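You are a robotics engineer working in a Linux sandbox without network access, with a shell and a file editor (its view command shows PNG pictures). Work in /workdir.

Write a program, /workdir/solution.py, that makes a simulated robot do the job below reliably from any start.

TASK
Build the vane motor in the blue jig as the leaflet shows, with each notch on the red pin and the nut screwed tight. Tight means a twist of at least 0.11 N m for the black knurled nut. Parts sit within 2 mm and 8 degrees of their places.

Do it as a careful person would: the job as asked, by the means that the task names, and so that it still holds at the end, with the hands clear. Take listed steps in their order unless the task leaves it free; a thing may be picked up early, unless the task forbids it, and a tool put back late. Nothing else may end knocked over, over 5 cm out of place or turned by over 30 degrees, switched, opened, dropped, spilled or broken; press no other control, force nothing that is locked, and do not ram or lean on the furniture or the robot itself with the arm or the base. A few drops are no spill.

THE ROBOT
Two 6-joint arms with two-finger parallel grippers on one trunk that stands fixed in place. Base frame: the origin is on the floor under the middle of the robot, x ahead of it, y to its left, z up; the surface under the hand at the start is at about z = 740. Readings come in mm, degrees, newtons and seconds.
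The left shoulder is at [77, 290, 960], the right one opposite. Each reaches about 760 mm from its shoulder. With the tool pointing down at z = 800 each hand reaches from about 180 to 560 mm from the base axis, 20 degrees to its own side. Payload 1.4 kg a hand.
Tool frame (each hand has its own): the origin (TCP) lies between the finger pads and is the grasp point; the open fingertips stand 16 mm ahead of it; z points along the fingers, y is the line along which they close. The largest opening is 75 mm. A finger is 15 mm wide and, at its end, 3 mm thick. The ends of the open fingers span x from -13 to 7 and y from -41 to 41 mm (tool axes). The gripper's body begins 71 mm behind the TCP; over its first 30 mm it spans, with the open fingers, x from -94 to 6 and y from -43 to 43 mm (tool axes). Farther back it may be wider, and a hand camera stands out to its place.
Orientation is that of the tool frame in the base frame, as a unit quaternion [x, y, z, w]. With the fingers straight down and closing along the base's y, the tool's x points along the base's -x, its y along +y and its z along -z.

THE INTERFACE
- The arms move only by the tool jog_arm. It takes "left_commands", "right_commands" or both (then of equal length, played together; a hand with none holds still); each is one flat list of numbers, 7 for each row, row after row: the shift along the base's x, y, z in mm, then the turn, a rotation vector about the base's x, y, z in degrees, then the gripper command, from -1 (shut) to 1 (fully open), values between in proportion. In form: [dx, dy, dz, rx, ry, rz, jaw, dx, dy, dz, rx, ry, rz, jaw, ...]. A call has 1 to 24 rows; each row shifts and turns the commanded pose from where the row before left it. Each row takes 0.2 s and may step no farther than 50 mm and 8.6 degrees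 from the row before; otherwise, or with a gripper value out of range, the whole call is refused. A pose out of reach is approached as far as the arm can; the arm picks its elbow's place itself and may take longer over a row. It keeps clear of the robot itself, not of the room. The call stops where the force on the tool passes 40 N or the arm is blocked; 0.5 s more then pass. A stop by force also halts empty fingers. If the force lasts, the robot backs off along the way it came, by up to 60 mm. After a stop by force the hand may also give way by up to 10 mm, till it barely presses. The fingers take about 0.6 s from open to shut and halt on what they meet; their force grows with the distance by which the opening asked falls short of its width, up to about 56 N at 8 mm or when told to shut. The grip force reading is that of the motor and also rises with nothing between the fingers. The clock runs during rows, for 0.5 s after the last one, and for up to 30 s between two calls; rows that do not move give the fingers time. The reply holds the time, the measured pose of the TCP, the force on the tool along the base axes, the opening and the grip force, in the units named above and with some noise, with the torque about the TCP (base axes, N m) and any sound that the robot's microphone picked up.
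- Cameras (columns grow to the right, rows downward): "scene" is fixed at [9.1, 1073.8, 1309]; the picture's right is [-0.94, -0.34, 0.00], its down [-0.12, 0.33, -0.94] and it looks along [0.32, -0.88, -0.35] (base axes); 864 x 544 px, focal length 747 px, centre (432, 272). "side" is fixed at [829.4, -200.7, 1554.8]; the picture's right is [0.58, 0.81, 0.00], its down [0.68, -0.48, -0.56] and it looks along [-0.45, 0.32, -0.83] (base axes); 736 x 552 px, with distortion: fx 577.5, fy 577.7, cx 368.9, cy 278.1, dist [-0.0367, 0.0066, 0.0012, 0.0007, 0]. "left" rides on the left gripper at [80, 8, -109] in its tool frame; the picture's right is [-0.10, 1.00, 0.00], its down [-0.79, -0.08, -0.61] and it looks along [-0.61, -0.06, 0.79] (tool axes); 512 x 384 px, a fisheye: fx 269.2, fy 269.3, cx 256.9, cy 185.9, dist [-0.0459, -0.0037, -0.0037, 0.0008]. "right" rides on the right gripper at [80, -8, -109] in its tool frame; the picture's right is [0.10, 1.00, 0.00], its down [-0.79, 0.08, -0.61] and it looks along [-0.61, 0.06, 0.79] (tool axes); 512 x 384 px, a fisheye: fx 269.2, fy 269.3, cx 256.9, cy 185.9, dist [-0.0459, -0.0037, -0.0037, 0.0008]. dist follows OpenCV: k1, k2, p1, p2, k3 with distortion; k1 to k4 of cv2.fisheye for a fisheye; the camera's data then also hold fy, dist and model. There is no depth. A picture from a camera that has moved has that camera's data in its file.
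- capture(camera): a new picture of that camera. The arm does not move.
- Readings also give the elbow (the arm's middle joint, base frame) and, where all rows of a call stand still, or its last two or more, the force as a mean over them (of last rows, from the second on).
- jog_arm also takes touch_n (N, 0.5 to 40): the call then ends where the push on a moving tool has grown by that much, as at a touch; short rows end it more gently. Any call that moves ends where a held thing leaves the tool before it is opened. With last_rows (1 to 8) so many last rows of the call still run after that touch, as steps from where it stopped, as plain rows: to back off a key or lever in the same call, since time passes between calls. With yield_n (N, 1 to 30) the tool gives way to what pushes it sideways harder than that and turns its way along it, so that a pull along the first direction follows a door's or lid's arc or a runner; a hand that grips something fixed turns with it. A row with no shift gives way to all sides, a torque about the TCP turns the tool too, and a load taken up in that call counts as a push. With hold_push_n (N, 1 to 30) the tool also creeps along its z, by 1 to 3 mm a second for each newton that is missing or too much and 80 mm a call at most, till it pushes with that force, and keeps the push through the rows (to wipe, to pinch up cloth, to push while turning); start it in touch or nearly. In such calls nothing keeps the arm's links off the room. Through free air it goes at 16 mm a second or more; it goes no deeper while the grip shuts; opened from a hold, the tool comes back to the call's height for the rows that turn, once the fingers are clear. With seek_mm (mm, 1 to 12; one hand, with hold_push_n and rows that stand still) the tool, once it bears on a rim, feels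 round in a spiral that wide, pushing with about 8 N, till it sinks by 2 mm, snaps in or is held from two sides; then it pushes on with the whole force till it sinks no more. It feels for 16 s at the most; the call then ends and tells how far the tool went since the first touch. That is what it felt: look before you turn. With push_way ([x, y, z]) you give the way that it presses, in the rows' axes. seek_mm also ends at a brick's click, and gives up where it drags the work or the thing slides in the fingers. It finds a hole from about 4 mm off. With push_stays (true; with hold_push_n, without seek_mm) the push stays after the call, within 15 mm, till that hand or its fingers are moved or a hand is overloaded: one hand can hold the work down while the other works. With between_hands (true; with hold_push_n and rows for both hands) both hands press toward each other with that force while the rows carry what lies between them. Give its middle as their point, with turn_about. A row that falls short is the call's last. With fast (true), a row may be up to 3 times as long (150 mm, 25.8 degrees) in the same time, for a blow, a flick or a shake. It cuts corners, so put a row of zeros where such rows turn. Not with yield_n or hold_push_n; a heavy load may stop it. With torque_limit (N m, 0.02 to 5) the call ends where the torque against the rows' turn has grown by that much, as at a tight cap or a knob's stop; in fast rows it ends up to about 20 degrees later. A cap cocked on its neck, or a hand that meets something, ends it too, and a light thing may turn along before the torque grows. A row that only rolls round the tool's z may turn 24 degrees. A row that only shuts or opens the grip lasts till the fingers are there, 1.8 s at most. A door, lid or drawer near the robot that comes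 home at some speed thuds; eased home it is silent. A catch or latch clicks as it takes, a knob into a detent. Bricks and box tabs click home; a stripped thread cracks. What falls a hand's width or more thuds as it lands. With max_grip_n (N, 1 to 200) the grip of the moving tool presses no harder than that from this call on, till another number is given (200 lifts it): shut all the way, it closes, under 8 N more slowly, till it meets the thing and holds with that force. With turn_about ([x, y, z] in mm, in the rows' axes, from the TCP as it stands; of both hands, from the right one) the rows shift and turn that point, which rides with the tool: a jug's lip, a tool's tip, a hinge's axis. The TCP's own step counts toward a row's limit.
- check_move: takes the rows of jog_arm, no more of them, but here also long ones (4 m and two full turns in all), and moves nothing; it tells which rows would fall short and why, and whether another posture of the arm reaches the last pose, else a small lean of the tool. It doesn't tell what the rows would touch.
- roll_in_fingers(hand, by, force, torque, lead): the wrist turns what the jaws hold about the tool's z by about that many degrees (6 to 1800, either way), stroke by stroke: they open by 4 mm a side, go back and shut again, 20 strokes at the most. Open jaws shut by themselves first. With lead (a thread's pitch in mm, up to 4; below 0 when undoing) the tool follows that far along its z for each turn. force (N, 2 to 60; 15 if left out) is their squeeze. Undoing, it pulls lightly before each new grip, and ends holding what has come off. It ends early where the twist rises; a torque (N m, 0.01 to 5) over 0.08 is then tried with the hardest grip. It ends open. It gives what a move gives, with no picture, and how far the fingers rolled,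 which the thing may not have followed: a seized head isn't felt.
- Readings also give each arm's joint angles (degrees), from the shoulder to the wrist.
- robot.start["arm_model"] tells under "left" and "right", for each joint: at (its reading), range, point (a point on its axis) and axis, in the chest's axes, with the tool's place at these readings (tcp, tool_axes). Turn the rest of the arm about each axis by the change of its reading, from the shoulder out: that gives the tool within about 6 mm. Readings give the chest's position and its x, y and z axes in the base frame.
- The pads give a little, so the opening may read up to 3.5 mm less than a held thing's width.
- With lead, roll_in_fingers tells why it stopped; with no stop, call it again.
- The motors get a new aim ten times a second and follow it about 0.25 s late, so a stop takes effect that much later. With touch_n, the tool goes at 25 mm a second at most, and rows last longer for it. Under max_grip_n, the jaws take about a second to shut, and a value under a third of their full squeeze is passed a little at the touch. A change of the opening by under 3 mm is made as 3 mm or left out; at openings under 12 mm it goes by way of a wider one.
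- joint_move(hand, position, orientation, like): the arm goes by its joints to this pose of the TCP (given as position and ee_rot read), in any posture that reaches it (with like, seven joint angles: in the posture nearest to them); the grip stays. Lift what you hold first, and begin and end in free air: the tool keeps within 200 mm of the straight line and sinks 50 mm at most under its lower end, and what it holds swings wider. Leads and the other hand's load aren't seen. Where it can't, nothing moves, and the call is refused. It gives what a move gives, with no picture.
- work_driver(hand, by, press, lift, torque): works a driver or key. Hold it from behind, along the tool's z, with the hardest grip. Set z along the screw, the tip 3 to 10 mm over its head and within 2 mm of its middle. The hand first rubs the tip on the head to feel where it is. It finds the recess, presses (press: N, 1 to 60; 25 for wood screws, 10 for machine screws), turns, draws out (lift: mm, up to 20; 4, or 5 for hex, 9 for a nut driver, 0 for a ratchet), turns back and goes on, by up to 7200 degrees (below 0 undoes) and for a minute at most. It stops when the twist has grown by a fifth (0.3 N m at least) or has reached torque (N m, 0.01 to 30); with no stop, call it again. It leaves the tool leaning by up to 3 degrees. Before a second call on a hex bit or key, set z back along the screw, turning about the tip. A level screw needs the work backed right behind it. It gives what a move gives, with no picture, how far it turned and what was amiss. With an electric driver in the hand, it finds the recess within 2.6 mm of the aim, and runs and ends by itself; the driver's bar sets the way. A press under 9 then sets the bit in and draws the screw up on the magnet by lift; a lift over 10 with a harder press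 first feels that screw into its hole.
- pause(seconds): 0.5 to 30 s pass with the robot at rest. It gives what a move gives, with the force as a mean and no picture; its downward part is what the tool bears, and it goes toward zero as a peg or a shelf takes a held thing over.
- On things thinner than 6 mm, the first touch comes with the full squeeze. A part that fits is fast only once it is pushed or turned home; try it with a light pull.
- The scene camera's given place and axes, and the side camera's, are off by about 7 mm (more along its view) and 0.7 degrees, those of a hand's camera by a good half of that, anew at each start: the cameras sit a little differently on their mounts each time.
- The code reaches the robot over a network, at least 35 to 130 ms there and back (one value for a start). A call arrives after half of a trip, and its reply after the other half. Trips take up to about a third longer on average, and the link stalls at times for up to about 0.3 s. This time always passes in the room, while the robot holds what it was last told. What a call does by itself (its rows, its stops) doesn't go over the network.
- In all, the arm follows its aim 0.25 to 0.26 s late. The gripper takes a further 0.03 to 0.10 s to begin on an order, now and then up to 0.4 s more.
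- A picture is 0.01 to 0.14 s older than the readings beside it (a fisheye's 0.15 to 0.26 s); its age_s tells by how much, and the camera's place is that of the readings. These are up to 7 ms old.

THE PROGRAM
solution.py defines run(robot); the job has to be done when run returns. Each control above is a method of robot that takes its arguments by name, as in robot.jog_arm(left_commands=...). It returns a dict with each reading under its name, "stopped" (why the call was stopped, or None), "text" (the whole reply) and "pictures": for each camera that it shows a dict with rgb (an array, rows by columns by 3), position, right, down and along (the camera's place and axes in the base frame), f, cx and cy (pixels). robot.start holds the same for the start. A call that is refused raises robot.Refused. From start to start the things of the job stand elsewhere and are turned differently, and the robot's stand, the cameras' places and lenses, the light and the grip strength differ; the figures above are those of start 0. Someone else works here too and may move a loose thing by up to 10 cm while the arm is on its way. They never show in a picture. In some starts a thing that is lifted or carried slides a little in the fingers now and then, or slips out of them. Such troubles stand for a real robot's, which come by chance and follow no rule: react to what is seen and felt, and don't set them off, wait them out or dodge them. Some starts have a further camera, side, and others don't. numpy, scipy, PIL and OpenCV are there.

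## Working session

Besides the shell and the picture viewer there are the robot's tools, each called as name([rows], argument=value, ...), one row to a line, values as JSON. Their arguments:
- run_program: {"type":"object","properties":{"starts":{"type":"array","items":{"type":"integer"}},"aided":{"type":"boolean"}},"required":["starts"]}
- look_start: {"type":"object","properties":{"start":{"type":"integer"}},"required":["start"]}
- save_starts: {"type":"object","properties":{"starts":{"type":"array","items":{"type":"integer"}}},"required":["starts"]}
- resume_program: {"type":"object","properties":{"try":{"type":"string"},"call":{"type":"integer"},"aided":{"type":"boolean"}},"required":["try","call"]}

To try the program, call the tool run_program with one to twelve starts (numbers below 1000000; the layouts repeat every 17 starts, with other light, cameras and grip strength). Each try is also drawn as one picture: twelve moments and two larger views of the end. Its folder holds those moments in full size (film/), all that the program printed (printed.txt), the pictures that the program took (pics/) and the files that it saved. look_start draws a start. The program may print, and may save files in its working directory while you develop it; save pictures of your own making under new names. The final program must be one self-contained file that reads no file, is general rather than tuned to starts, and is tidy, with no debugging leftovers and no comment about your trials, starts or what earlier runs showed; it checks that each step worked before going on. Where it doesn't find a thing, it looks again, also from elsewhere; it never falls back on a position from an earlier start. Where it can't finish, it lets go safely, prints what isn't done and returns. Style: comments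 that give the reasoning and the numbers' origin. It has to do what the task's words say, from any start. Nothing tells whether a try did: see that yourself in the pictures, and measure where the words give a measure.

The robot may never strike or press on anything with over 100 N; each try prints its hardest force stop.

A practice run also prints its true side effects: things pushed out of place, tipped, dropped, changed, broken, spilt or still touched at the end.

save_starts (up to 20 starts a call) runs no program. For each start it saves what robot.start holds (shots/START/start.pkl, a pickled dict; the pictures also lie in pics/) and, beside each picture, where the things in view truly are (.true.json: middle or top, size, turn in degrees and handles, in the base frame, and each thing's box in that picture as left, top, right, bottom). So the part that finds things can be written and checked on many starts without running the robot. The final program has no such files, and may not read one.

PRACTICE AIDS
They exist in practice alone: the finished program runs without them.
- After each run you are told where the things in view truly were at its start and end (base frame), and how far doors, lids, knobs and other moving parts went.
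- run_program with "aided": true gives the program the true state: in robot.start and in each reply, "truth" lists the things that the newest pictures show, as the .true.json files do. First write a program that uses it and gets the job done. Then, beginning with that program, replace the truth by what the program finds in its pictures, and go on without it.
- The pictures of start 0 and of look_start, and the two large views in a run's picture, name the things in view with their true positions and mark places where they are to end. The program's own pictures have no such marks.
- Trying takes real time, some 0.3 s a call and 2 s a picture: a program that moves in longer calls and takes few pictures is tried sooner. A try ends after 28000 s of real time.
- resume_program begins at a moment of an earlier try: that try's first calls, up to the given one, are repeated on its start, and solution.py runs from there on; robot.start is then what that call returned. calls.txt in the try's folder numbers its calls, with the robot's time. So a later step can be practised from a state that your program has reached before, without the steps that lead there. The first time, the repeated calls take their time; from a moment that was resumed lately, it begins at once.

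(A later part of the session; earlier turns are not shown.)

```bash
cd /workdir; cat src/c_arm.py src/d_bench.py
```

```text
# ---------------------------------------------------------------- the arms

JOINTS = [0, 1, 3, 4, 5, 6]  # of the seven that the robot lists, one is fixed
SHOULDER, ELBOW, WRIST = 1, 2, [3, 4, 5]
# How far friction lets each joint trail its aim, measured by small steps; each arm refines it.
TRAIL = np.radians([0.25, 0.75, 0.6, 0.45, 0.5, 0.35])
# A pulse of one row moves a wrist joint once it passes the trail, then by 1 / 2.3 of the rest.
PULSE_GAIN = 2.3
STIFFNESS = np.array([80, 80, 80, 40, 10, 10]) * 1000.0  # N mm per radian, from the force readings
SAFE = TABLE + 100  # the tallest thing, the finished motor, stands 88 mm high
# The robot lets no corner of the open fingers, the gripper or the camera come
# nearer than x = 163 under z = 860, where its own beam is, nor within 70 mm of the
# axis of the arm's own shoulder (found with check_move).
BEAM_X, BEAM_Z, MAST = 163 + 4, 860 + 8, 70 + 25
HAND = np.array([[x, side * y, z, 1] for side in (1, -1) for x, y, z in (
    (7, 44, 16), (-6, 44, 16), (7, 56, -35), (-60, 56, -35), (10, 65, -50), (-98, 65, -50),
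    (104, 18, -118), (95, 18, -97))]).T
# An arm's unknown errors, in this order, and how large each tends to be.
OFFSET, SAG, BASE, EYE = slice(0, 6), slice(6, 12), slice(12, 15), slice(15, 21)
ERROR_SIZES = np.r_[np.radians([2.5] * 6), np.radians([0.01, 0.3, 0.3, 0.6, 0.6, 0.01]) / 100,
                    [8, 5, 5], spread(4, 0.4)]


class Kinematics:
    """Where one arm's tool is for given joint readings, as the motors have it and in truth."""

    def __init__(self, start, hand):
        self.hand, self.side = hand, 1 if hand == 'left' else -1
        model, camera = start['arm_model'][hand], start['pictures'][hand]
        chest = pose(start['chest position'], squared(start['chest axes']))
        self.zero = np.radians(model['at'])[JOINTS]
        self.limits = np.radians(model['range'])[JOINTS].T
        self.pivots = carry(chest, model['point'])[JOINTS]
        axes = np.array(model['axis'])[JOINTS] @ chest[:3, :3].T
        self.axes = axes / np.linalg.norm(axes, axis=1)[:, None]
        self.home = chest @ pose(model['tcp'], squared(model['tool_axes']))
        self.mount = inverse(self.home) @ pose(
            camera['position'], squared([camera['right'], camera['down'], camera['along']]))
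        self.errors = np.zeros(len(ERROR_SIZES))
        self.bend = 29  # the least for the elbow: a straighter arm creeps, and reads forces that are not there

    def chain(self, joints):
        """The tool's pose by the model, and its twist for a unit turn of each joint."""
        turns, pivots = rotation(self.axes * (joints - self.zero)[..., None]), self.pivots[..., None]
        links = pose((pivots - turns @ pivots)[..., 0], turns)
        frames = np.stack(list(itertools.accumulate(np.moveaxis(links, -3, 0), np.matmul)), -3)
        tool = frames[..., -1, :, :] @ self.home
        axes = frames[..., :3, :3] @ self.axes[..., None]
        arms = (frames[..., :3, :3] @ pivots)[..., 0] + frames[..., :3, 3] - tool[..., None, :3, 3]
        return tool, np.concatenate([skew(arms) @ axes, axes], -2)[..., 0].swapaxes(-1, -2)

    def solve(self, frame, joints):
        """Joint angles for a pose, starting from the given ones, and whether they reach it."""
        weight = np.array([1, 1, 1, 200, 200, 200])
        for _ in range(16):
            tool, slopes = self.chain(joints)
            error, slopes = (gap(tool, frame) * weight)[..., None], slopes.swapaxes(-1, -2) * weight
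            size = np.linalg.norm(error, axis=-2, keepdims=True)
            if size.max() < 0.02:
                break
            normal = slopes @ slopes.swapaxes(-1, -2) + np.eye(6) * np.minimum(100, 5 * size)
            step = np.linalg.solve(normal, slopes @ error)[..., 0]
            step *= 0.6 / np.maximum(0.6, np.abs(step).max(-1, keepdims=True))
            joints = np.clip(joints + step, *self.limits)
        return joints, size[..., 0, 0] < 0.02

    def levers(self, joints):
        """The lever of the hand's weight about each joint; the weight sits 100 mm behind the TCP."""
        tool, slopes = self.chain(joints)
        return -(slopes[..., :3, :] + 100 * skew(tool[..., :3, 2]) @ slopes[..., 3:, :])[..., 2, :]

    def true_joints(self, joints):
        joints = joints + self.errors[OFFSET]
        return joints + self.errors[SAG] * self.levers(joints)

    def truly(self, joints):
        return pose(self.errors[BASE]) @ self.chain(self.true_joints(joints))[0]

    def eye(self):
        """The camera in the tool frame."""
        return moved(self.mount, self.errors[EYE])

    def joints_for(self, frames):
        """The readings at which the tool is truly at these poses, and the degrees left to any limit.

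        Those are -inf where a pose is out of reach.
        """
        way = frames[..., :2, 3] - self.pivots[0, :2]
        azimuth = np.degrees(np.arctan2(way[..., 1], way[..., 0]))
        roll = wrapped(heading(frames) - azimuth)
        guess = np.stack(np.broadcast_arrays(-self.side * azimuth, 40, 75, 60, 90, self.side * roll), -1)
        joints, reached = self.solve(pose(-self.errors[BASE]) @ frames, np.radians(guess))
        joints = joints - self.errors[SAG] * self.levers(joints) - self.errors[OFFSET]
        low = np.maximum(self.limits[0], np.radians([-180, -180, self.bend, -180, 0, -180]))
        room = np.degrees(np.minimum(joints - low, self.limits[1] - joints).min(-1))
        x, y, z, _ = np.moveaxis(self.chain(joints)[0] @ HAND, -2, 0)
        clear = (((x > BEAM_X) | (z > BEAM_Z)) & (np.hypot(x - self.pivots[0, 0], y - self.pivots[0, 1]) > MAST)).all(-1)
        return joints, np.where(reached & clear, room, -np.inf)

    def hidden(self, frames, thing):
        """The share of a thing's top that the beam's edge (x = 157, z = 850 in pictures) hides from the camera."""
        x, _, z = np.moveaxis((frames @ self.mount)[..., :3, 3], -1, 0)
        middle, radius = carry(thing.frame, UP * thing.shape.high[2]), thing.shape.radius + 5
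        return ramp(157 + (157 - x) * (850 - middle[2]) / np.maximum(z - 850, 1), middle[0] - radius, middle[0] + radius)

    def reaching(self, frame):
        """The readings for a pose; if it is too far the wrist leans in, if too near the hand moves out."""
        joints, room = self.joints_for(frame)
        if room > 1:
            return joints
        way = np.r_[frame[:2, 3] - self.pivots[0, :2], 0]
        axis = np.cross(way, UP) / np.linalg.norm(way)
        changes = [change for size in np.r_[0.5:6:0.5, 6:45:3] for change in (
            np.r_[0, 0, 0, np.radians(size) * axis], [2 * size, 0, 0, 0, 0, 0],
            np.r_[0, 0, 0, np.radians(size) * UP], np.r_[0, 0, 0, np.radians(-size) * UP])]
        joints, room = self.joints_for(moved(frame, np.array(changes)))
        if room.max() <= 1:
            raise Trouble(f'the {self.hand} arm cannot reach {frame[:3, 3].round()}')
        return joints[np.argmax(room > 1)]

    def straight(self, start, goal):
        """Joint waypoints, 20 mm apart, of the straight way between two poses."""
        twist = gap(start, goal)
        count = int(np.linalg.norm(twist[:3]) / 20) + 1
        return [self.reaching(moved(start, twist * (k + 1) / count)) for k in range(count)]


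class Arm(Kinematics):
    """Moves one arm. Every move is laid out in joint angles, because friction acts joint by joint."""

    def __init__(self, robot, hand):
        super().__init__(robot.start, hand)
        self.robot, self.rows = robot, []
        self.aim, self.jaw, self.load = self.zero.copy(), 1.0, 0.0
        self.bias, self.trail = np.zeros(6), TRAIL.copy()  # bias: against unmodelled weight
        self.breakaway = TRAIL[WRIST]
        self.adrift = False  # after a stop, until the robot's command is known again
        self.note(robot.start)

    def note(self, reply):
        """Keeps the readings of a reply: the angles, good to 0.06 degrees, refined by the pose."""
        self.reply = reply
        listed = np.radians(reply[self.hand + '_joint angles'])[JOINTS]
        read = pose(reply[self.hand + '_position'], Rotation.from_quat(reply[self.hand + '_ee_rot']).as_matrix())
        tool, slopes = self.chain(listed)
        weight = np.radians(0.06) / spread(0.15, 0.06)
        error, slopes = gap(tool, read) * weight, slopes * weight[:, None]
        self.joints = listed + np.linalg.solve(slopes.T @ slopes + np.eye(6), slopes.T @ error)
        self.opening = reply[self.hand + '_grip_width']

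    def tool(self):
        return self.truly(self.joints)

    def slopes_at(self, point):
        """The twist of a point of the tool for a unit turn of each joint."""
        tool, slopes = self.chain(self.true_joints(self.joints))
        return lever(tool[:3, :3] @ point) @ slopes

    def resting(self, joints):
        """The aims that hold the joints there, midway in their friction, with the load in the hand."""
        return joints + self.bias + self.load * self.chain(joints)[1][..., 2, :] / STIFFNESS

    def queue(self, aims):
        """Adds rows that take the command through these joint aims; a step over the limits is split."""
        for aim in np.clip(aims, *self.limits):
            whole = gap(self.chain(self.aim)[0], self.chain(aim)[0])
            count = int(max(np.linalg.norm(whole[:3]) / 48, np.degrees(np.linalg.norm(whole[3:])) / 8.3)) + 1
            frames = self.chain(np.linspace(self.aim, aim, count + 1))[0]
            self.rows += [[*step[:3], *np.degrees(step[3:]), self.jaw]
                          for step in gap(frames[:-1], frames[1:]).round(9)]
            self.aim = aim

    def order(self, control, **arguments):
        """Calls one of the robot's controls; returns why it fell short, if it did."""
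        try:
            self.note(control(**arguments))
            why = self.reply['stopped'] or 'out of reach' * ('out of reach' in self.reply['text'])
        except self.robot.Refused as refusal:
            why = str(refusal)
        if why:
            if 'torque' not in why: print('!! STOP call', LOG.base + len(LOG.log), why[:70], [line[:150] for line in self.reply['text'].split('\n') if 'out of reach' in line])  # DEBUG
            self.aim, self.adrift = self.joints.copy(), True
        return why

    def play(self, **options):
        """Sends the queued rows. A stop is trouble, except that under a torque limit it is returned."""
        rows, self.rows, why = self.rows, [], ''
        while rows and not why:
            commands = {self.hand + '_commands': np.ravel(rows[:24]).tolist()}
            rows, why = rows[24:], self.order(self.robot.jog_arm, **commands, **options)
        if why and 'torque_limit' in options:
            return why
        if self.adrift:
            self.regain()
        if why:
            raise (Lost if 'left the tool' in why else Trouble)(f'the {self.hand} arm fell short: {why}')
        return ''

    def regain(self):
        """After a stop the robot's command is unknown; a joint move to the present pose sets it anew."""
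        self.aim, self.adrift = self.joints.copy(), False
        self.order(self.robot.joint_move, hand=self.hand, position=self.reply[self.hand + '_position'],
                   orientation=self.reply[self.hand + '_ee_rot'], like=self.reply[self.hand + '_joint angles'])

    def glide(self, path, speed):
        """Queues a ride through joint aims at up to speed (mm/s; 4 mm count as a degree of the tool).

        It always ends at 30 mm/s, so that the joints always trail alike when they stop.
        """
        path = np.array([self.aim, *path])
        twists = (self.chain((path[1:] + path[:-1]) / 2)[1] @ np.diff(path, axis=0)[..., None])[..., 0]
        lengths = np.maximum(np.linalg.norm(twists[:, :3], axis=1), 4 * np.degrees(np.linalg.norm(twists[:, 3:], axis=1)))
        marks = np.r_[0, np.cumsum(lengths + 1e-3)]
        for count in itertools.count(1):
            row = np.arange(count)
            pace = np.minimum(np.minimum(12 + 10 * row, 6 + 7 * row[::-1]), 0.2 * speed)
            if pace.sum() >= marks[-1]:
                break
        at = np.cumsum(pace) / pace.sum() * marks[-1]
        self.queue(np.stack([np.interp(at, marks, column) for column in path.T], 1))

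    def follow(self, path, speed=160, free=True, **options):
        """Goes through joint waypoints, each aim leading by what its joint trails.

        free: nothing is touched, so a joint that was running at the end shows by its miss
        how far off its lead is.
        """
        path = np.array([self.joints, *path])
        steps = np.diff(path, axis=0)
        lead = self.trail * np.tanh(3 * steps / self.trail)
        self.queue([self.resting(path[0]) + lead[0]])
        self.glide(self.resting(path[1:]) + lead, speed)
        self.queue([self.aim] * 2)
        stop = self.play(**options)
        if free and np.linalg.norm(gap(self.truly(path[-1]), self.tool())[:3]) > 12:  # far more than friction explains
            print('!! adrift', LOG.base + len(LOG.log), report(gap(self.truly(path[-1]), self.tool())), np.degrees(self.joints).round())  # DEBUG
            return self.regain()
        miss = np.clip(path[-1] - self.joints, -0.01, 0.01) * (free & (np.abs(steps[-1]) > 1.2 * self.trail))
        self.bias += 0.2 * miss
        self.trail = np.clip(self.trail + 0.2 * miss * np.sign(steps[-1]), 0.5 * TRAIL, 2 * TRAIL)
        LOG.notes.append(('follow', len(LOG.log), steps[-1], path[-1] - self.joints, self.bias.copy(), self.trail.copy(), free, self.load))  # DEBUG
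        return stop

    def line(self, goal, speed=80, free=True):
        """Moves the tool straight to a pose."""
        self.follow(self.straight(self.tool(), goal), speed, free)

    def drop_in(self, goal):
        """Comes down onto a pose anew from 10 mm above: a short, direct move would end in a jump."""
        for rise in (10, 0):
            self.follow([self.reaching(raised(goal, rise))], 60)

    def touch_down(self, goal):
        """Goes down to a pose and beyond, and tells whether something stopped the tool.

        A free move ends at most 4 mm high. The last aim, 14 mm beyond, presses with 6 N.
        """
        for depth in (8, 14):
            self.line(raised(goal, -depth), 30, False)
            if self.tool()[2, 3] > goal[2, 3] - depth + 4.5:
                return True
        return False

    def travel(self, goal, hang=0.0):
        """Goes up to the safe height, across by the joints and down. hang: of a load, under the tips."""
        level = SAFE + 18 + hang
        start = self.tool()
        if apart(start, goal) < 20 and np.linalg.norm(gap(start, goal)[3:]) < 0.15:
            return self.line(goal, 120)
        over = raised(goal, max(0, level - goal[2, 3]))
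        path = self.straight(start, raised(start, max(0, level - start[2, 3])))
        for joints in np.linspace(path[-1], self.reaching(over), 9)[1:]:
            between = self.truly(joints)
            path.append(self.reaching(raised(between, max(0, level - between[2, 3]))))
        self.follow(path + self.straight(over, goal) * int(over[2, 3] > goal[2, 3]))

    def peck(self, goal, point, depth, lift):
        """Brings a point of the tool down onto its goal, aiming depth (mm) beyond it.

        Friction makes a slow push end in a jump of millimetres, but a short pulse moves a
        wrist joint by tenths. So the wrist aims the point (after a lift, if it rests on something)
        and then the shoulder alone comes down. Each millimetre of depth presses with 0.4 N.
        """
        slopes, used = self.slopes_at(point), [SHOULDER, *WRIST]
        error = gap(self.tool() @ pose(point), goal @ pose(point))
        step, start = np.zeros(6), self.joints
        step[used] = np.linalg.solve(slopes[[0, 1, 2, 5]][:, used], error[[0, 1, 2, 5]])
        taps = np.clip(step[WRIST], -0.025, 0.025)
        down = np.eye(6)[SHOULDER] * -np.sign(slopes[2, SHOULDER])
        high = self.resting(start) - lift * down * (self.trail + np.radians(0.8))
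        self.queue([high] * (2 if lift else 1))
        high[WRIST] += taps
        pulse = high.copy()
        pulse[WRIST] += self.breakaway * np.tanh(taps / 0.0007) + (PULSE_GAIN - 1) * taps
        low = high.copy()
        low[SHOULDER] = (self.resting(start) + step + down * (self.trail + depth / abs(slopes[2, SHOULDER])))[SHOULDER]
        self.queue([pulse, high, (high + low) / 2, low, low, low])
        self.play()
        # What a tap fell short by shows how much of the pulse went into breaking away.
        short = (taps - (self.joints - start)[WRIST]) * np.sign(taps) * (np.abs(taps) > 0.001)
        self.breakaway = np.clip(self.breakaway + np.clip(0.7 * short, -0.003, 0.003), 0.002, 0.03)
        LOG.notes.append(('peck', len(LOG.log), step, self.joints - start, self.breakaway.copy()))  # DEBUG

    def set_jaw(self, opening):
        """Sets the opening for the next rows; the 75 mm span the command's range in proportion."""
        self.jaw = opening / 37.5 - 1

    def grip(self, opening):
        """Queues taking the strain off the joints, so that nothing jumps, and then moving the fingers."""
        self.queue([self.resting(self.joints)])
        self.set_jaw(opening)
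        self.queue([self.aim] * 2)

    def capture(self):
        return Picture(self, self.robot.capture(camera=self.hand)['pictures'][self.hand])

    def look(self):
        """A picture taken at rest. A stretched arm creeps on for a while, and its pictures lag by degrees."""
        picture = self.capture()
        for _ in range(4 if np.degrees(self.joints[ELBOW]) < 50 else 0):
            if self.order(self.robot.pause, seconds=0.5):
                self.regain()
            earlier, picture = picture, self.capture()
            if (drift := picture.drift(earlier)) > 0.3: print('   drift', round(drift, 1), round(np.degrees(self.joints[ELBOW])))  # DEBUG
            if picture.drift(earlier) < 0.5:
                break
        return picture


# ---------------------------------------------------------------- finding things, and calibrating on the jig

CELL = 1.5  # of the maps of the bench
GRID = np.stack(np.meshgrid(np.arange(100, 760, CELL), np.arange(-440, 440, CELL), [0.0],
                            indexing='ij'), -1)[:, :, 0]
ON_BENCH = spread([6, 6, 2.5], [0.6, 0.6, 6])  # doubt about a thing that stands on the bench


def ring(inner, outer, length=0, yaw=0):
    """A kernel that averages over a ring, or with a length over a band round a line."""
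    line = np.arange(-int((outer + length / 2) / CELL), int((outer + length / 2) / CELL) + 1) * CELL
    place = (line[:, None] + 1j * line) * np.exp(-1j * np.radians(yaw))
    distance = np.hypot(np.maximum(np.abs(place.real) - length / 2, 0), place.imag)
    kernel = (distance >= inner) & (distance <= outer)
    return np.float32(kernel / kernel.sum()), np.angle(place)


class Map:
    """A picture laid onto the level plane at some height over the bench.

    Colours are logarithms relative to the green bench's, so light and colour cast drop out.
    """

    def __init__(self, picture, height):
        pixels = picture.project(GRID + UP * (TABLE + height))
        self.rgb = sample(picture.rgb, pixels)
        # What lies far off or at a slant is too coarse to count much.
        far = np.linalg.norm(GRID + UP * TABLE - picture.camera[:3, 3], axis=2)
        self.weight = sample(picture.free, pixels) * np.float32(np.minimum(300 / far, 1) ** 4)
        colour = np.log(self.rgb + 8)
        near = self.weight > 0.5 * self.weight.max()
        if near.any():
            green = 2 * colour[..., 1] - colour[..., 0] - colour[..., 2]
            colour -= np.median(colour[near & (green >= np.percentile(green[near], 75))], axis=0)
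        self.light = colour.mean(2)
        self.warm = colour[..., 0] - colour[..., 2]
        self.bare = np.float32((self.light < 0.45) & (np.abs(self.warm) < 0.2))
        self.edges = edge_field(self.rgb, 0.8)

    def mean(self, layer, *band):
        kernel = ring(*band)[0]
        seen = self.weight > 0
        return (cv2.filter2D(layer * seen, -1, kernel)
                / np.maximum(cv2.filter2D(np.float32(seen), -1, kernel), 0.6))

    def circle(self, radius):
        """Near 1 at the middle of a circular edge of this radius."""
        kernel, angle = ring(radius - CELL / 2, radius + CELL / 2)
        edges = self.edges * (self.weight > 0)[..., None]
        return -(cv2.filter2D(edges[..., 0], -1, np.float32(kernel * np.cos(2 * angle)))
                 - cv2.filter2D(edges[..., 1], -1, np.float32(kernel * np.sin(2 * angle))))


# For each shape: the height of its top face, and how much each place of a map looks like it.
# The rotor's slots are edges that run across a circle of 14 mm, and so count below zero.
LOOKS = {
    JIG: (15, lambda m: ramp(m.mean(m.warm, 50, 75) - m.mean(m.warm, 0, 40), 0.1, 1.5)),
    HOLDER: (15, lambda m: np.max([m.mean(m.light, 0, 20, 145, yaw) - m.mean(np.abs(m.light), 34, 44, 145, yaw)
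                                   for yaw in range(0, 180, 12)], axis=0) * 1.5),
    LOWER_PLATE: (10, lambda m: m.circle(29) * ramp(m.mean(m.warm, 17, 26), 0.1, 0.4)),
    BEARING: (8, lambda m: m.circle(14) * ramp(m.mean(m.warm, 8.5, 11.5) - m.mean(m.warm, 17, 22), 0, 0.2)
              * ramp(m.mean(m.warm, 17, 25), 0.6, 0.3)),
    CYLINDER: (24, lambda m: (m.circle(29) + cv2.dilate(m.circle(22.4), np.ones((3, 3)))) / 2
               * ramp(m.mean(np.abs(m.warm), 17, 27), 0.5, 0.2)),
    ROTOR: (49.5, lambda m: (m.circle(19.7) - m.circle(14)) * ramp(np.abs(m.mean(m.warm, 8, 18)), 0.6, 0.3)),
    NUT: (16, lambda m: m.circle(13.4) * ramp(m.mean(m.light, 0, 12), 0.1, -0.4)),
}
LOOKS[UPPER_PLATE] = LOOKS[LOWER_PLATE]


def candidates(shape, pictures, count, taken=()):
    """The places that look most like the shape in all the pictures together."""
    height, likeness = LOOKS[shape]
    score = weight = 0
    for picture in pictures:
        view = Map(picture, height)
        like = likeness(view)
        if shape.radius < 30:  # the leaflet's drawings of parts have no bench round them
            like = like * ramp(view.mean(view.bare, 32, 48), 0.15, 0.4)
        # The widening lets pictures agree that are a few millimetres at odds.
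        score = score + cv2.dilate(np.float32(like), np.ones((3, 3))) * view.weight
        weight = weight + view.weight
    score = cv2.GaussianBlur(score / (weight + 0.3), (0, 0), 1.2)
    for thing in taken:
        if thing.frame[2, 3] < TABLE + 7:
            score[thing.shape.covers(carry(inverse(thing.frame), GRID))] = 0
    places = []
    while len(places) < count and score.max() > 0.1:
        place = GRID.reshape(-1, 3)[score.argmax()]
        places.append((score.max(), upright(*place[:2], TABLE)))
        score[np.linalg.norm(GRID - place, axis=2) < min(1.6 * shape.radius, 70)] = 0
    return places


class Calibration:
    """Works out both arms' errors, and the jig's place, from pictures of the jig and the fingers."""

    def __init__(self, arms):
        self.arms, self.jig, self.sightings = arms, None, []

    def add(self, picture, fit, of_jig):
        seen = inverse(picture.camera) @ fit.frame
        # Neighbouring samples err alike, hence 1.5 pixels where each is good to a fifth.
        noise = 1.5 ** 2 * np.linalg.inv(fit.information + np.diag(1 / spread(50, 20) ** 2))
        self.sightings.append((picture.arm, picture.joints, seen, noise, of_jig))
        for _ in range(2 if len(self.sightings) > 12 else 4):
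            self.improve()
        picture.locate()

    def improve(self):
        """One Gauss-Newton step for the errors of both arms and the jig's x, y and yaw."""
        size = len(ERROR_SIZES)
        prior = 1 / np.r_[ERROR_SIZES, ERROR_SIZES, 100, 100, 1] ** 2
        normal = np.diag(prior)
        pull = -prior * np.r_[self.arms[0].errors, self.arms[1].errors, 0, 0, 0]
        for arm, joints, seen, noise, of_jig in self.sightings:
            tool = arm.truly(joints)
            camera = tool @ arm.eye()
            thing = camera @ seen
            slopes = np.zeros((6, len(prior)))
            own = slopes[:, size * self.arms.index(arm):]
            own[:, EYE] = lever(thing[:3, 3] - camera[:3, 3]) @ np.kron(np.eye(2), tool[:3, :3])
            if of_jig:
                turns = lever(thing[:3, 3] - tool[:3, 3]) @ arm.chain(arm.true_joints(joints))[1]
                own[:, OFFSET], own[:, SAG], own[:3, BASE] = turns, turns * arm.levers(joints), np.eye(3)
                slopes[[0, 1, 5], [-3, -2, -1]] = -1
                noise = noise + np.radians(0.15) ** 2 * turns @ turns.T  # the joints' play
            error = gap(thing, self.jig if of_jig else tool)
            weight = np.linalg.inv(noise + np.diag(spread(0.25, 0.1) ** 2))
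            normal += slopes.T @ weight @ slopes
            pull += slopes.T @ weight @ error
        step = np.linalg.solve(normal, pull)
        for arm, change in zip(self.arms, (step[:size], step[size:-3])):
            arm.errors = arm.errors + change
        if self.jig is not None:
            self.jig = moved(self.jig, np.r_[step[-3:-1], 0, 0, 0, step[-1]])

    def views_of_jig(self, arm):
        return sum(seer is arm and of_jig for seer, *_, of_jig in self.sightings)

    def see_fingers(self, picture):
        """The open fingers' outline tells where the camera sits on the hand."""
        picture.locate()
        guesses = [picture.tool @ pose((x, y, 0)) for x in (-3, 0, 3) for y in (-3, 0, 3)]
        fit = best_fit(picture.fingers, guesses, picture, spread(4, 0.5), reach=6)
        if fit.support > 0.6:
            self.add(picture, fit, False)

    def find_jig(self, picture):
        """Looks for the jig anywhere in a picture. It has a support over 0.8, its drawing on the leaflet 0.5."""
        picture.locate()
        for _, place in candidates(JIG, [picture], 2):
            found = search(JIG, place, picture, 15, 2.5, range(0, 180, 5))[:2]
            fit = best_fit(JIG, [frame @ upright(0, 0, 0, yaw) for frame in found for yaw in (0, 180)],
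                           picture, spread(15, 3), reach=6)
            pin = picture.colours(carry(fit.frame, [[*RED_PIN, z] for z in range(30, 62, 4)]))
            if fit.count > 200 and fit.support > 0.7 and (pin[:, 0] > 1.15 * pin[:, 1]).mean() > 0.6:
                return upright(*fit.frame[:2, 3], TABLE, yaw_of(fit.frame))
        return None

    def see_jig(self, picture):
        """Fits the jig near its known place; an arm's first picture may have it 50 mm off."""
        picture.locate()
        if picture.shows(carry(self.jig, JIG.points)).mean() > 0.5:
            span, yaws = (14, (0,)) if self.views_of_jig(picture.arm) else (50, (-5, 0, 5))
            fit = best_fit(JIG, search(JIG, self.jig, picture, span, 2.5, yaws)[:2], picture, spread(15, 3), reach=6)
            print('   cal', picture.arm.hand, fit.count, round(fit.support, 2), report(gap(self.jig, fit.frame)))  # DEBUG
            if fit.count > 200 and fit.support > 0.6:
                self.add(picture, fit, True)
```

```bash
cd /workdir; cat src/e_plan.py src/f_survey.py
```

```text
# ---------------------------------------------------------------- planning the grips

class Part:
    """How a shape is held.

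    width: across the fingers. tips: how far the fingertips stay over its foot. top: where the
    gripped wall ends. period: the turn after which it is the same again (0 if it is round).
    weight: in N, from its size and its metal.
    """

    def __init__(self, width, tips, top, period, weight):
        self.width, self.tips, self.top, self.period, self.weight = width, tips, top, period, weight
        self.wide, self.ajar = min(75, width + max(14, tips / 1.5)), width + 8  # the openings to take it and to let go
        self.small = 20 < width < 30  # too small for its size in a picture to tell its distance


PARTS = {BEARING: Part(28, 3.5, 8, 0, 0.3), LOWER_PLATE: Part(58, 3, 10, 360, 2), UPPER_PLATE: Part(58, 3, 10, 360, 2),
         CYLINDER: Part(58, 12, 24, 360, 2), ROTOR: Part(39.4, 35, 49.5, 90, 2.2), VANE: Part(4, 17, 23, 180, 0),
         NUT: Part(26.8, 7, 16, 0, 0.4)}
LEANS = (-24, -16, -8, 0, 8, 16, 24, 30, 36)  # beyond these the camera comes down among the parts
YAW_STEP = 6


class Seat:
    """Where a thing is to go, with some heights over that place.

    clear: its foot passes over all that is near. gate: it meets the first close fit.
    loose: it may be let go. aim: the hand makes for this; 4 mm too deep press it down with 2 N.
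    play: how far it can be off at the gate, along its x and y.
    """

    def __init__(self, frame, clear=0.0, gate=0.0, loose=1.5, aim=-4.0, play=(0.6, 0.6)):
        self.frame, self.clear, self.gate, self.loose, self.aim, self.play = frame, clear, gate, loose, aim, play

    def at(self, frame):
        return Seat(frame, self.clear, self.gate, self.loose, self.aim, self.play)


class Way:
    """One move of a thing: one of its grips, and the seat, turned the way that the thing arrives."""

    def __init__(self, cost, thing, grips, grip, seat):
        self.cost, self.thing, self.grips, self.grip, self.seat = cost, thing, grips, grip, seat
        self.arm, self.hold = grips.kinds[grip[0]][0], grips.holds[grip]  # hold: the tool in the thing's frame


class Grips:
    """All the ways to hold one shape: a row for each arm and lean, a column for each yaw."""

    def __init__(self, arms, shape):
        self.shape, self.part = shape, PARTS[shape]
        self.step = 180 if shape is VANE else YAW_STEP
        # A round thing touches each finger along one upright line. A leaning finger reaches
        # lowest with its front corner, so that line is brought nearer to it. A flat vane can
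        # be held by either corner, which keeps the fingers away from the rotor's shaft.
        self.kinds = [(arm, lean, across) for arm in arms for lean in LEANS
                      for across in ((3, -3, 6, -5) if shape is VANE else (1 + lean / 12,))]
        self.holds = np.array([[self.hold(yaw, lean, across) for yaw in range(0, 360, self.step)]
                               for _, lean, across in self.kinds])

    def hold(self, yaw, lean, across):
        """across: where the thing's axis crosses the fingertips' edge, along the tool's x."""
        axes = tool_axes(yaw, lean)
        x, y, z = axes @ [across, 0, 16]
        return pose([-x, -y, self.part.tips - (z if self.shape is VANE else (TIPS @ axes[2]).min())], axes)

    def costs(self, frame, rises, opening, obstacles):
        """How awkward each grip is with the thing there and at these heights over it; inf if it can't be."""
        foot = raised(frame, rises[0])
        far = np.linalg.norm(obstacles[:, :2] - foot[:2, 3], axis=1)
        above = obstacles[:, 2] - foot[2, 3] - self.part.tips + 6 * (self.shape is VANE)
        # Near the tips the fingers are slim; the hand spreads out only higher up.
        near = np.r_[obstacles[(above > 0.1) & (far < np.minimum(opening / 2 + 35 + 3 * above, 200))], [[0, 0, 0]]]
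        table = []
        for (arm, lean, across), holds in zip(self.kinds, self.holds):
            joints, room = arm.joints_for(np.array([raised(frame, rise) @ holds for rise in rises]))
            elbow = np.degrees(joints[..., ELBOW])  # the straighter, the more the arm creeps and jumps
            cost = (ramp(elbow, 55, 35) + 2 * ramp(elbow, 35, 20) + ramp(room, 10, 3)).max(0)
            cost += abs(lean - 1) / 20 + 1.5 * ramp(lean, -8, -24) + 0.4 * (abs(across) > 4)
            for rise in (0, SAFE - frame[2, 3]):
                cost += 6 * arm.hidden(raised(frame, rise) @ holds, Thing(self.shape, frame))
            cost[room.min(0) < 3] = np.inf
            for k in np.flatnonzero(np.isfinite(cost)):
                points = carry(inverse(foot @ holds[k]), near)
                clear = min(Fingers(width).clearance(points) for width in (opening, self.part.width))
                x, y, z = points.T
                in_sight = (x > 30) & (np.abs(y) < 20) & (16 - z > 1.56 * (x - 15))  # between camera and tips
                cost[k] += 3 * ramp(clear, 6, 1.5) + 4 * ramp(in_sight.sum(), 20, 80) if clear > 1.5 else np.inf
            table.append(cost)
        return np.array(table)

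    def taking(self, frame, obstacles, balked=()):
        """The costs of taking the thing; the fingers should not come down where they have failed before."""
        local = carry(inverse(frame), obstacles)
        covered = (self.shape.covers(local, -1) & (local[:, 2] > self.shape.high[2] + 3)).any()
        low = frame[2, 3] < TABLE + 10
        lowest = -self.part.tips * (low and self.part.small)  # the fingers feel for the bench beside it
        again = sum(np.abs(wrapped(heading(frame @ self.holds) - yaw, 180)) < 30 for yaw in balked)
        return self.costs(frame, (lowest, 20), self.part.wide, obstacles) + 10 * covered * low + 4 * again

    def putting(self, seat, obstacles):
        return self.costs(seat.frame, (max(1.5, seat.loose - 2.5), seat.clear + 6), self.part.ajar, obstacles)

    def longest_turn(self, frame, rises, opening, obstacles):
        """The grip from which the hand can turn farthest clockwise round the thing, and how far."""
        easy = self.costs(frame, rises, opening, obstacles) < 2.5
        easy &= np.array([lean >= 0 for _, lean, _ in self.kinds])[:, None]
        runs = np.array([[np.argmin(np.roll(row[::-1], k + 1)) for k in range(len(row))] for row in easy])
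        return np.unravel_index(runs.argmax(), runs.shape), (runs.max() - 1) * self.step

    def turns(self):
        """The shifts of the columns that leave the thing as it is."""
        return range(0, 360 // self.step, max(1, self.part.period // self.step))

    def best_way(self, thing, seat, taking, putting, turns):
        """The cheapest way by two tables of costs, with the seat turned by one of the given shifts."""
        total = np.array([taking + np.roll(putting, -turn, 1) for turn in turns])
        turn, kind, yaw = np.unravel_index(total.argmin(), total.shape)
        return Way(total.min(), thing, self, (kind, yaw), seat.at(seat.frame @ upright(0, 0, 0, turns[turn] * self.step)))

    def by_way_of(self, thing, stop, taking, stopping, putting):
        """The first leg of the cheapest way that sets the thing down at a stop and takes it anew."""
        putting = np.min([np.roll(putting, -turn, 1) for turn in self.turns()], axis=0)
        ways = []
        for turn in range(360 // self.step):
            ways.append(self.best_way(thing, stop, taking, stopping, [turn]))
            ways[-1].cost += (np.roll(stopping, -turn, 1) + putting).min()
        return min(ways, key=lambda way: way.cost)


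# ---------------------------------------------------------------- what lies where

# Poses from which the left hand sees its half of the bench: x, y, z, yaw and lean.
# They keep clear of a leaflet that stands as near as 500 mm. The right hand's are mirrored.
OVERVIEWS = ((250, 180, 950, 0, 0), (370, 160, 940, -10, 5), (450, 140, 930, -15, 15), (400, 60, 930, -35, 15))
FURTHER_VIEWS = ((300, 280, 900, 40, 0), (400, 250, 900, 30, 15), (380, -20, 900, -50, 30), (300, 40, 900, -60, 0))
PARKED = (250, 330, 950, 0, 0)
LOOSE = (HOLDER, LOWER_PLATE, UPPER_PLATE, BEARING, BEARING, CYLINDER, ROTOR, NUT)


def own_pose(arm, x, y, z, yaw, lean):
    return pose((x, y * arm.side, z), tool_axes(yaw * arm.side, lean))


def best_views(thing, pictures, count):
    """The pictures that show most of a thing from nearest by."""
    def merit(picture):
        shown = picture.shows(carry(thing.frame, thing.shape.points)).mean()
        return shown ** 2 / np.linalg.norm(picture.camera[:3, 3] - thing.frame[:3, 3]) ** 2
    return sorted(pictures, key=merit)[::-1][:count]


def locate(shape, guess, picture, span, yaws=(0,), blockers=()):
    """Fits a thing that stands on the bench within span of the guess, turned by about one of the yaws."""
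    step = max(1.2, np.linalg.norm(picture.camera[:3, 3] - guess[:3, 3]) / 130)
    # A notch is too small to be sought before the rim is found; the cylinder's bore is off-centre, though.
    guesses = search(shape, guess, picture, span, step, yaws[::15] if shape in NOTCHED else yaws)
    fit = best_fit(shape, guesses[:3], picture, ON_BENCH, blockers=blockers)
    if shape.name == 'holder':  # its long edges hold a fit even where the ends have caught wrongly
        fit = best_fit(shape, [fit.frame @ pose((x, 0, 0)) for x in (0, -3.5, 3.5)], picture, ON_BENCH, blockers=blockers)
    if shape in NOTCHED and len(yaws) > 1:
        fits = [Fit(shape, guess, [picture], ON_BENCH, blockers=blockers)
                for guess in search(shape, fit.frame, picture, 2, 1, yaws, 400)[:5]]
        fit = max(fits, key=lambda fit: fit.support + 0.15 * fit.support_of(NOTCH))
    return fit


def all_yaws(shape):
    if shape is HOLDER:
        return range(0, 360, 5)
    return range(0, PARTS[shape].period or 1, 3 if PARTS[shape].period == 360 else 10)


class Bench:
    """Keeps the jig, the parts in it, and the loose things."""

    def __init__(self, arms):
        self.arms, self.calibration = arms, Calibration(arms)
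        self.loose, self.built = [], []
        self.holder = None
        self.corners = None  # of the stretch of bench that things have been seen on
        self.edge = None     # the y at which the brown table begins

    def stack(self, jig):
        """The parts built in so far, for a pose of the jig."""
        return [Thing(part.shape, jig @ part.frame) for part in self.built]

    def things(self, but=None):
        jig = self.calibration.jig
        return [Thing(JIG, jig), *self.stack(jig), *(t for t in self.loose if t is not but)]

    def obstacles(self, but=None):
        """Points on all things, on the brown table, and on a wall that leans as the leaflet does."""
        (near, _, _), (far, _, _) = self.corners
        wall = [[far + 15 + 0.73 * height, y, TABLE + height] for height in range(0, 260, 10) for y in range(-300, 300, 15)]
        table = [[x, self.edge + y * y, TABLE + 20] for x in np.arange(near - 60, far + 60, 5) for y in range(12)]
        return np.concatenate([carry(t.frame, t.shape.seen_from(np.array([300, 0, 3000.0]))[0])
                               for t in self.things(but)] + [wall, table])

    def park(self, arm):
        if apart(arm.tool(), own_pose(arm, *PARKED)) > 40:
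            arm.travel(own_pose(arm, *PARKED))

    def call(self, arm):
        """Makes room for one arm to work."""
        self.park(self.arms[arm is self.arms[0]])

    def tour(self, arm, views):
        """Takes a picture from each of these poses."""
        self.call(arm)
        arm.set_jaw(75)
        pictures = []
        for view in views:
            try:
                arm.travel(view)
                pictures.append(arm.look())
            except Trouble as trouble:
                print(f'A view is left out: {trouble}.')
        return pictures

    def calibrate(self, arm, views):
        """Takes pictures of the bench, and then of the jig from many sides; returns them all."""
        calibration, pictures = self.calibration, self.tour(arm, [own_pose(arm, *view) for view in views])[::-1]
        for picture in pictures:
            calibration.see_fingers(picture)
        for picture in pictures:
            if calibration.jig is None:
                calibration.jig = calibration.find_jig(picture)
        if calibration.jig is None:
            return pictures
        for picture in pictures:
            calibration.see_jig(picture)
        for view in self.views_of(arm, raised(calibration.jig, 20), 4):
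            for picture in self.tour(arm, [view]):
                pictures.append(picture)
                calibration.see_jig(picture)
        return pictures

    def views_of(self, arm, target, count):
        """Poses at a safe height that show the target beside the fingertips, from far-apart sides."""
        views = []
        for yaw in range(-135, 136, 15):
            for lean in (0, 15, 30):
                axes = tool_axes(yaw, lean)
                eye, sight = axes @ arm.mount[:3, 3], axes @ [-0.37, 0, 0.93]
                distance = (SAFE + 30 + eye[2] - target[2, 3]) / -sight[2]
                view = pose(target[:3, 3] - distance * sight - eye, axes)
                if arm.joints_for(view)[1] > 6 and view[0, 3] > BEAM_X and arm.hidden(view, Thing(BEARING, target)) == 0:
                    views.append((yaw, lean, view))
        chosen = views[:1]
        while len(chosen) < min(count, len(views)):
            chosen.append(max(views, key=lambda v: min(np.hypot(v[0] - c[0], 2 * (v[1] - c[1])) for c in chosen)))
        return [view for *_, view in sorted(chosen, key=lambda v: v[0])]

    def spot(self, shape, pictures, last, but=None):
        """The thing of this shape that the pictures show best and that is not known yet.

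        A thing in plain view has a merit over 0.7, a chance likeness seldom over 0.5. A weak
        match is taken only when these are the last pictures.
        """
        best, others = (0.2 if last else 0.55, None), [thing for thing in self.things(but) if thing.slot is None]
        for score, place in candidates(shape, pictures, 3, others):
            fits = [locate(shape, place, picture, 20 if shape is HOLDER else 6, all_yaws(shape), others)
                    for picture in best_views(Thing(shape, place), pictures, 2)]
            # From afar a bearing's rings blur into one another, but no other thing has their colours.
            supports = [fit.support for fit in fits]
            merit = score + (max(score, *supports) if shape is BEARING else np.mean(supports)) - 0.5
            if shape is LOWER_PLATE or shape is UPPER_PLATE:
                merit += (1 if shape is UPPER_PLATE else -1) * (self.pocket(fits[0].frame, pictures) - 0.5)
            print('   ', shape.name, place[:2, 3], round(score, 2), [(round(f.support, 2), round(yaw_of(f.frame))) for f in fits], round(merit, 2))  # DEBUG
            if merit > best[0]:
                fit = max(fits, key=lambda f: f.support)
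                best = merit, fit.frame if fit.support > 0.6 else place
        return best[1]

    @staticmethod
    def pocket(frame, pictures):
        """How well the rim of a bearing pocket shows on a plate."""
        return np.mean([Fit(UPPER_PLATE, frame, [picture], ON_BENCH).support_of(POCKET)
                        for picture in best_views(Thing(UPPER_PLATE, frame), pictures, 3)])

    def survey(self):
        """Calibrates both arms and finds every loose thing, if need be with a second round of pictures."""
        if self.holder: return  # DEBUG
        pictures = []
        for views in (OVERVIEWS, FURTHER_VIEWS):
            pictures += [picture for arm in self.arms for picture in self.calibrate(arm, views)]
            missing = self.take_stock(pictures, views is FURTHER_VIEWS)
            if missing is None:
                return
        raise Trouble(f'the {missing.name} is not in sight')

    def take_stock(self, pictures, last):
        """Notes where everything lies; returns the first shape that is not found."""
        print('  jig views', [self.calibration.views_of_jig(arm) for arm in self.arms])  # DEBUG
        if min(self.calibration.views_of_jig(arm) for arm in self.arms) < 3:
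            return JIG
        for picture in pictures:
            picture.locate()
        self.loose = []
        for shape in LOOSE:
            frame = self.spot(shape, pictures, last)
            if frame is None:
                return shape
            self.loose.append(Thing(shape, upright(*frame[:2, 3], TABLE, yaw_of(frame))))
        self.corners = np.tile(self.calibration.jig[:3, 3], (2, 1))
        self.widen(self.things())
        self.edge = self.brown_table(pictures)
        self.holder = self.loose[0]
        self.loose += [Thing(VANE, None, slot) for slot in VANE_SLOTS]
        self.update(self.holder, self.holder.frame)
        return None

    def widen(self, things):
        points = np.concatenate([self.corners, *(carry(thing.frame, thing.shape.points) for thing in things)])
        self.corners = np.array([points.min(0), points.max(0)])

    def brown_table(self, pictures):
        """A table 20 mm higher adjoins the bench on the left. Unless seen, it counts as touching the parts."""
        depth = (GRID[:, 0, 0] > self.corners[0, 0]) & (GRID[:, 0, 0] < self.corners[1, 0])
        brown = seen = 0
        for view in (Map(picture, 0) for picture in pictures):
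            brown = brown + ((view.warm > 0.2) * view.weight)[depth].sum(0)
            seen = seen + view.weight[depth].sum(0)
        line = GRID[0, :, 1]
        return min(line[(brown > 0.7 * seen) & (line > self.corners[1, 1] - 20)], default=self.corners[1, 1])

    def update(self, thing, frame):
        """Stands a thing upright at a fitted pose, by the least turn that its symmetry allows."""
        period = 360 if thing is self.holder else PARTS[thing.shape].period
        turn = wrapped(yaw_of(frame) - yaw_of(thing.frame), period) if period else 0
        thing.frame = upright(*frame[:3, 3], yaw_of(thing.frame) + turn)
        for vane in self.loose:
            if vane.slot is not None:
                vane.frame = self.holder.frame @ upright(vane.slot, 0, 4, 90)

    def check(self, thing, picture, span, turned=False):
        """Fits a thing again near its known place, and tells whether it is there."""
        if thing is self.holder or thing.slot is not None:
            # The holder's long edges fix a vane far better than its own short ones do.
            vanes = [vane for vane in self.loose if vane.slot is not None]
            shape = Shape('holder', *HOLDER.prisms, *(Prism((4, 10), 4, 27, (vane.slot, 0)) for vane in vanes))
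            others = [other for other in self.things(self.holder) if other not in vanes]
            thing, fit = self.holder, locate(shape, self.holder.frame, picture, span,
                                             (-6, -3, 0, 3, 6) if turned else (0,), others)
        else:
            fit = locate(thing.shape, thing.frame, picture, span,
                         all_yaws(thing.shape) if turned else (0,), self.things(thing))
        print('   check', thing.shape.name, fit.count, round(fit.support, 2), report(gap(thing.frame, fit.frame)), 'z', round(fit.frame[2, 3], 1), 'notch', round(fit.support_of(NOTCH), 2))  # DEBUG
        there = fit.support > 0.55 and fit.count > 20
        if turned and thing.shape in NOTCHED:  # a faint notch is believed only where it was seen before
            as_before = abs(yaw_of(inverse(thing.frame) @ fit.frame)) < 10
            there &= fit.support > 0.65 and (fit.support_of(NOTCH) > 0.2 or as_before)
        if there:
            self.update(thing, fit.frame)
        return there

    def check_round(self, thing, picture):
        """Like check, from higher up; the neighbours are fitted too, so that the fingers can avoid them."""
        for other in self.loose:
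            near = apart(other.frame, thing.frame) < 70 + other.shape.radius
            if near and other is not thing and other.slot is None and (other is not self.holder or thing.slot is None):
                self.check(other, picture, 14)
        return self.check(thing, picture, 16, True)

    def seek(self, thing):
        """Looks for a thing that has been moved: first round its last place, then all over the bench."""
        thing = thing if thing.slot is None else self.holder
        arms = sorted(self.arms, key=lambda arm: -arm.side * thing.frame[1, 3])
        pictures = []
        for views, arm in itertools.product((None, OVERVIEWS, FURTHER_VIEWS), arms):
            pictures += self.tour(arm, [own_pose(arm, *v) for v in views] if views else self.views_of(arm, thing.frame, 3))
            frame = pictures and self.spot(thing.shape, pictures, views is FURTHER_VIEWS and arm is arms[1], thing)
            if pictures and frame is not None:
                self.update(thing, upright(*frame[:2, 3], TABLE, yaw_of(frame)))
                self.edge = max(self.edge, carry(thing.frame, thing.shape.points)[:, 1].max())
                return self.widen([thing])
        raise Trouble(f'the {thing.shape.name} is not in sight')

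    def stops(self, thing):
        """Free places on the bench, well apart, where a thing can be set down for a while."""
        places = GRID[::8, ::8].reshape(-1, 3)
        places = places[((places > self.corners[0] + 25) & (places < self.corners[1] - 25))[:, :2].all(1)]
        places = places[places[:, 1] < self.edge - thing.shape.radius - 20]
        for other in self.things(thing):
            places = places[~other.shape.covers(carry(inverse(other.frame), places), thing.shape.radius + 20)]
        # Both arms reach best about 350 mm ahead of the robot, midway between them.
        chosen = []
        for place in sorted(places, key=lambda place: np.hypot(place[0] - 350, place[1] / 2)):
            if len(chosen) < 8 and all(np.linalg.norm(place - other) > 60 for other in chosen):
                chosen.append(place)
        return [upright(*place[:2], TABLE, yaw) for place in chosen
                for yaw in ((0, 45, 90, 135) if thing.shape is VANE else (0,))]
```

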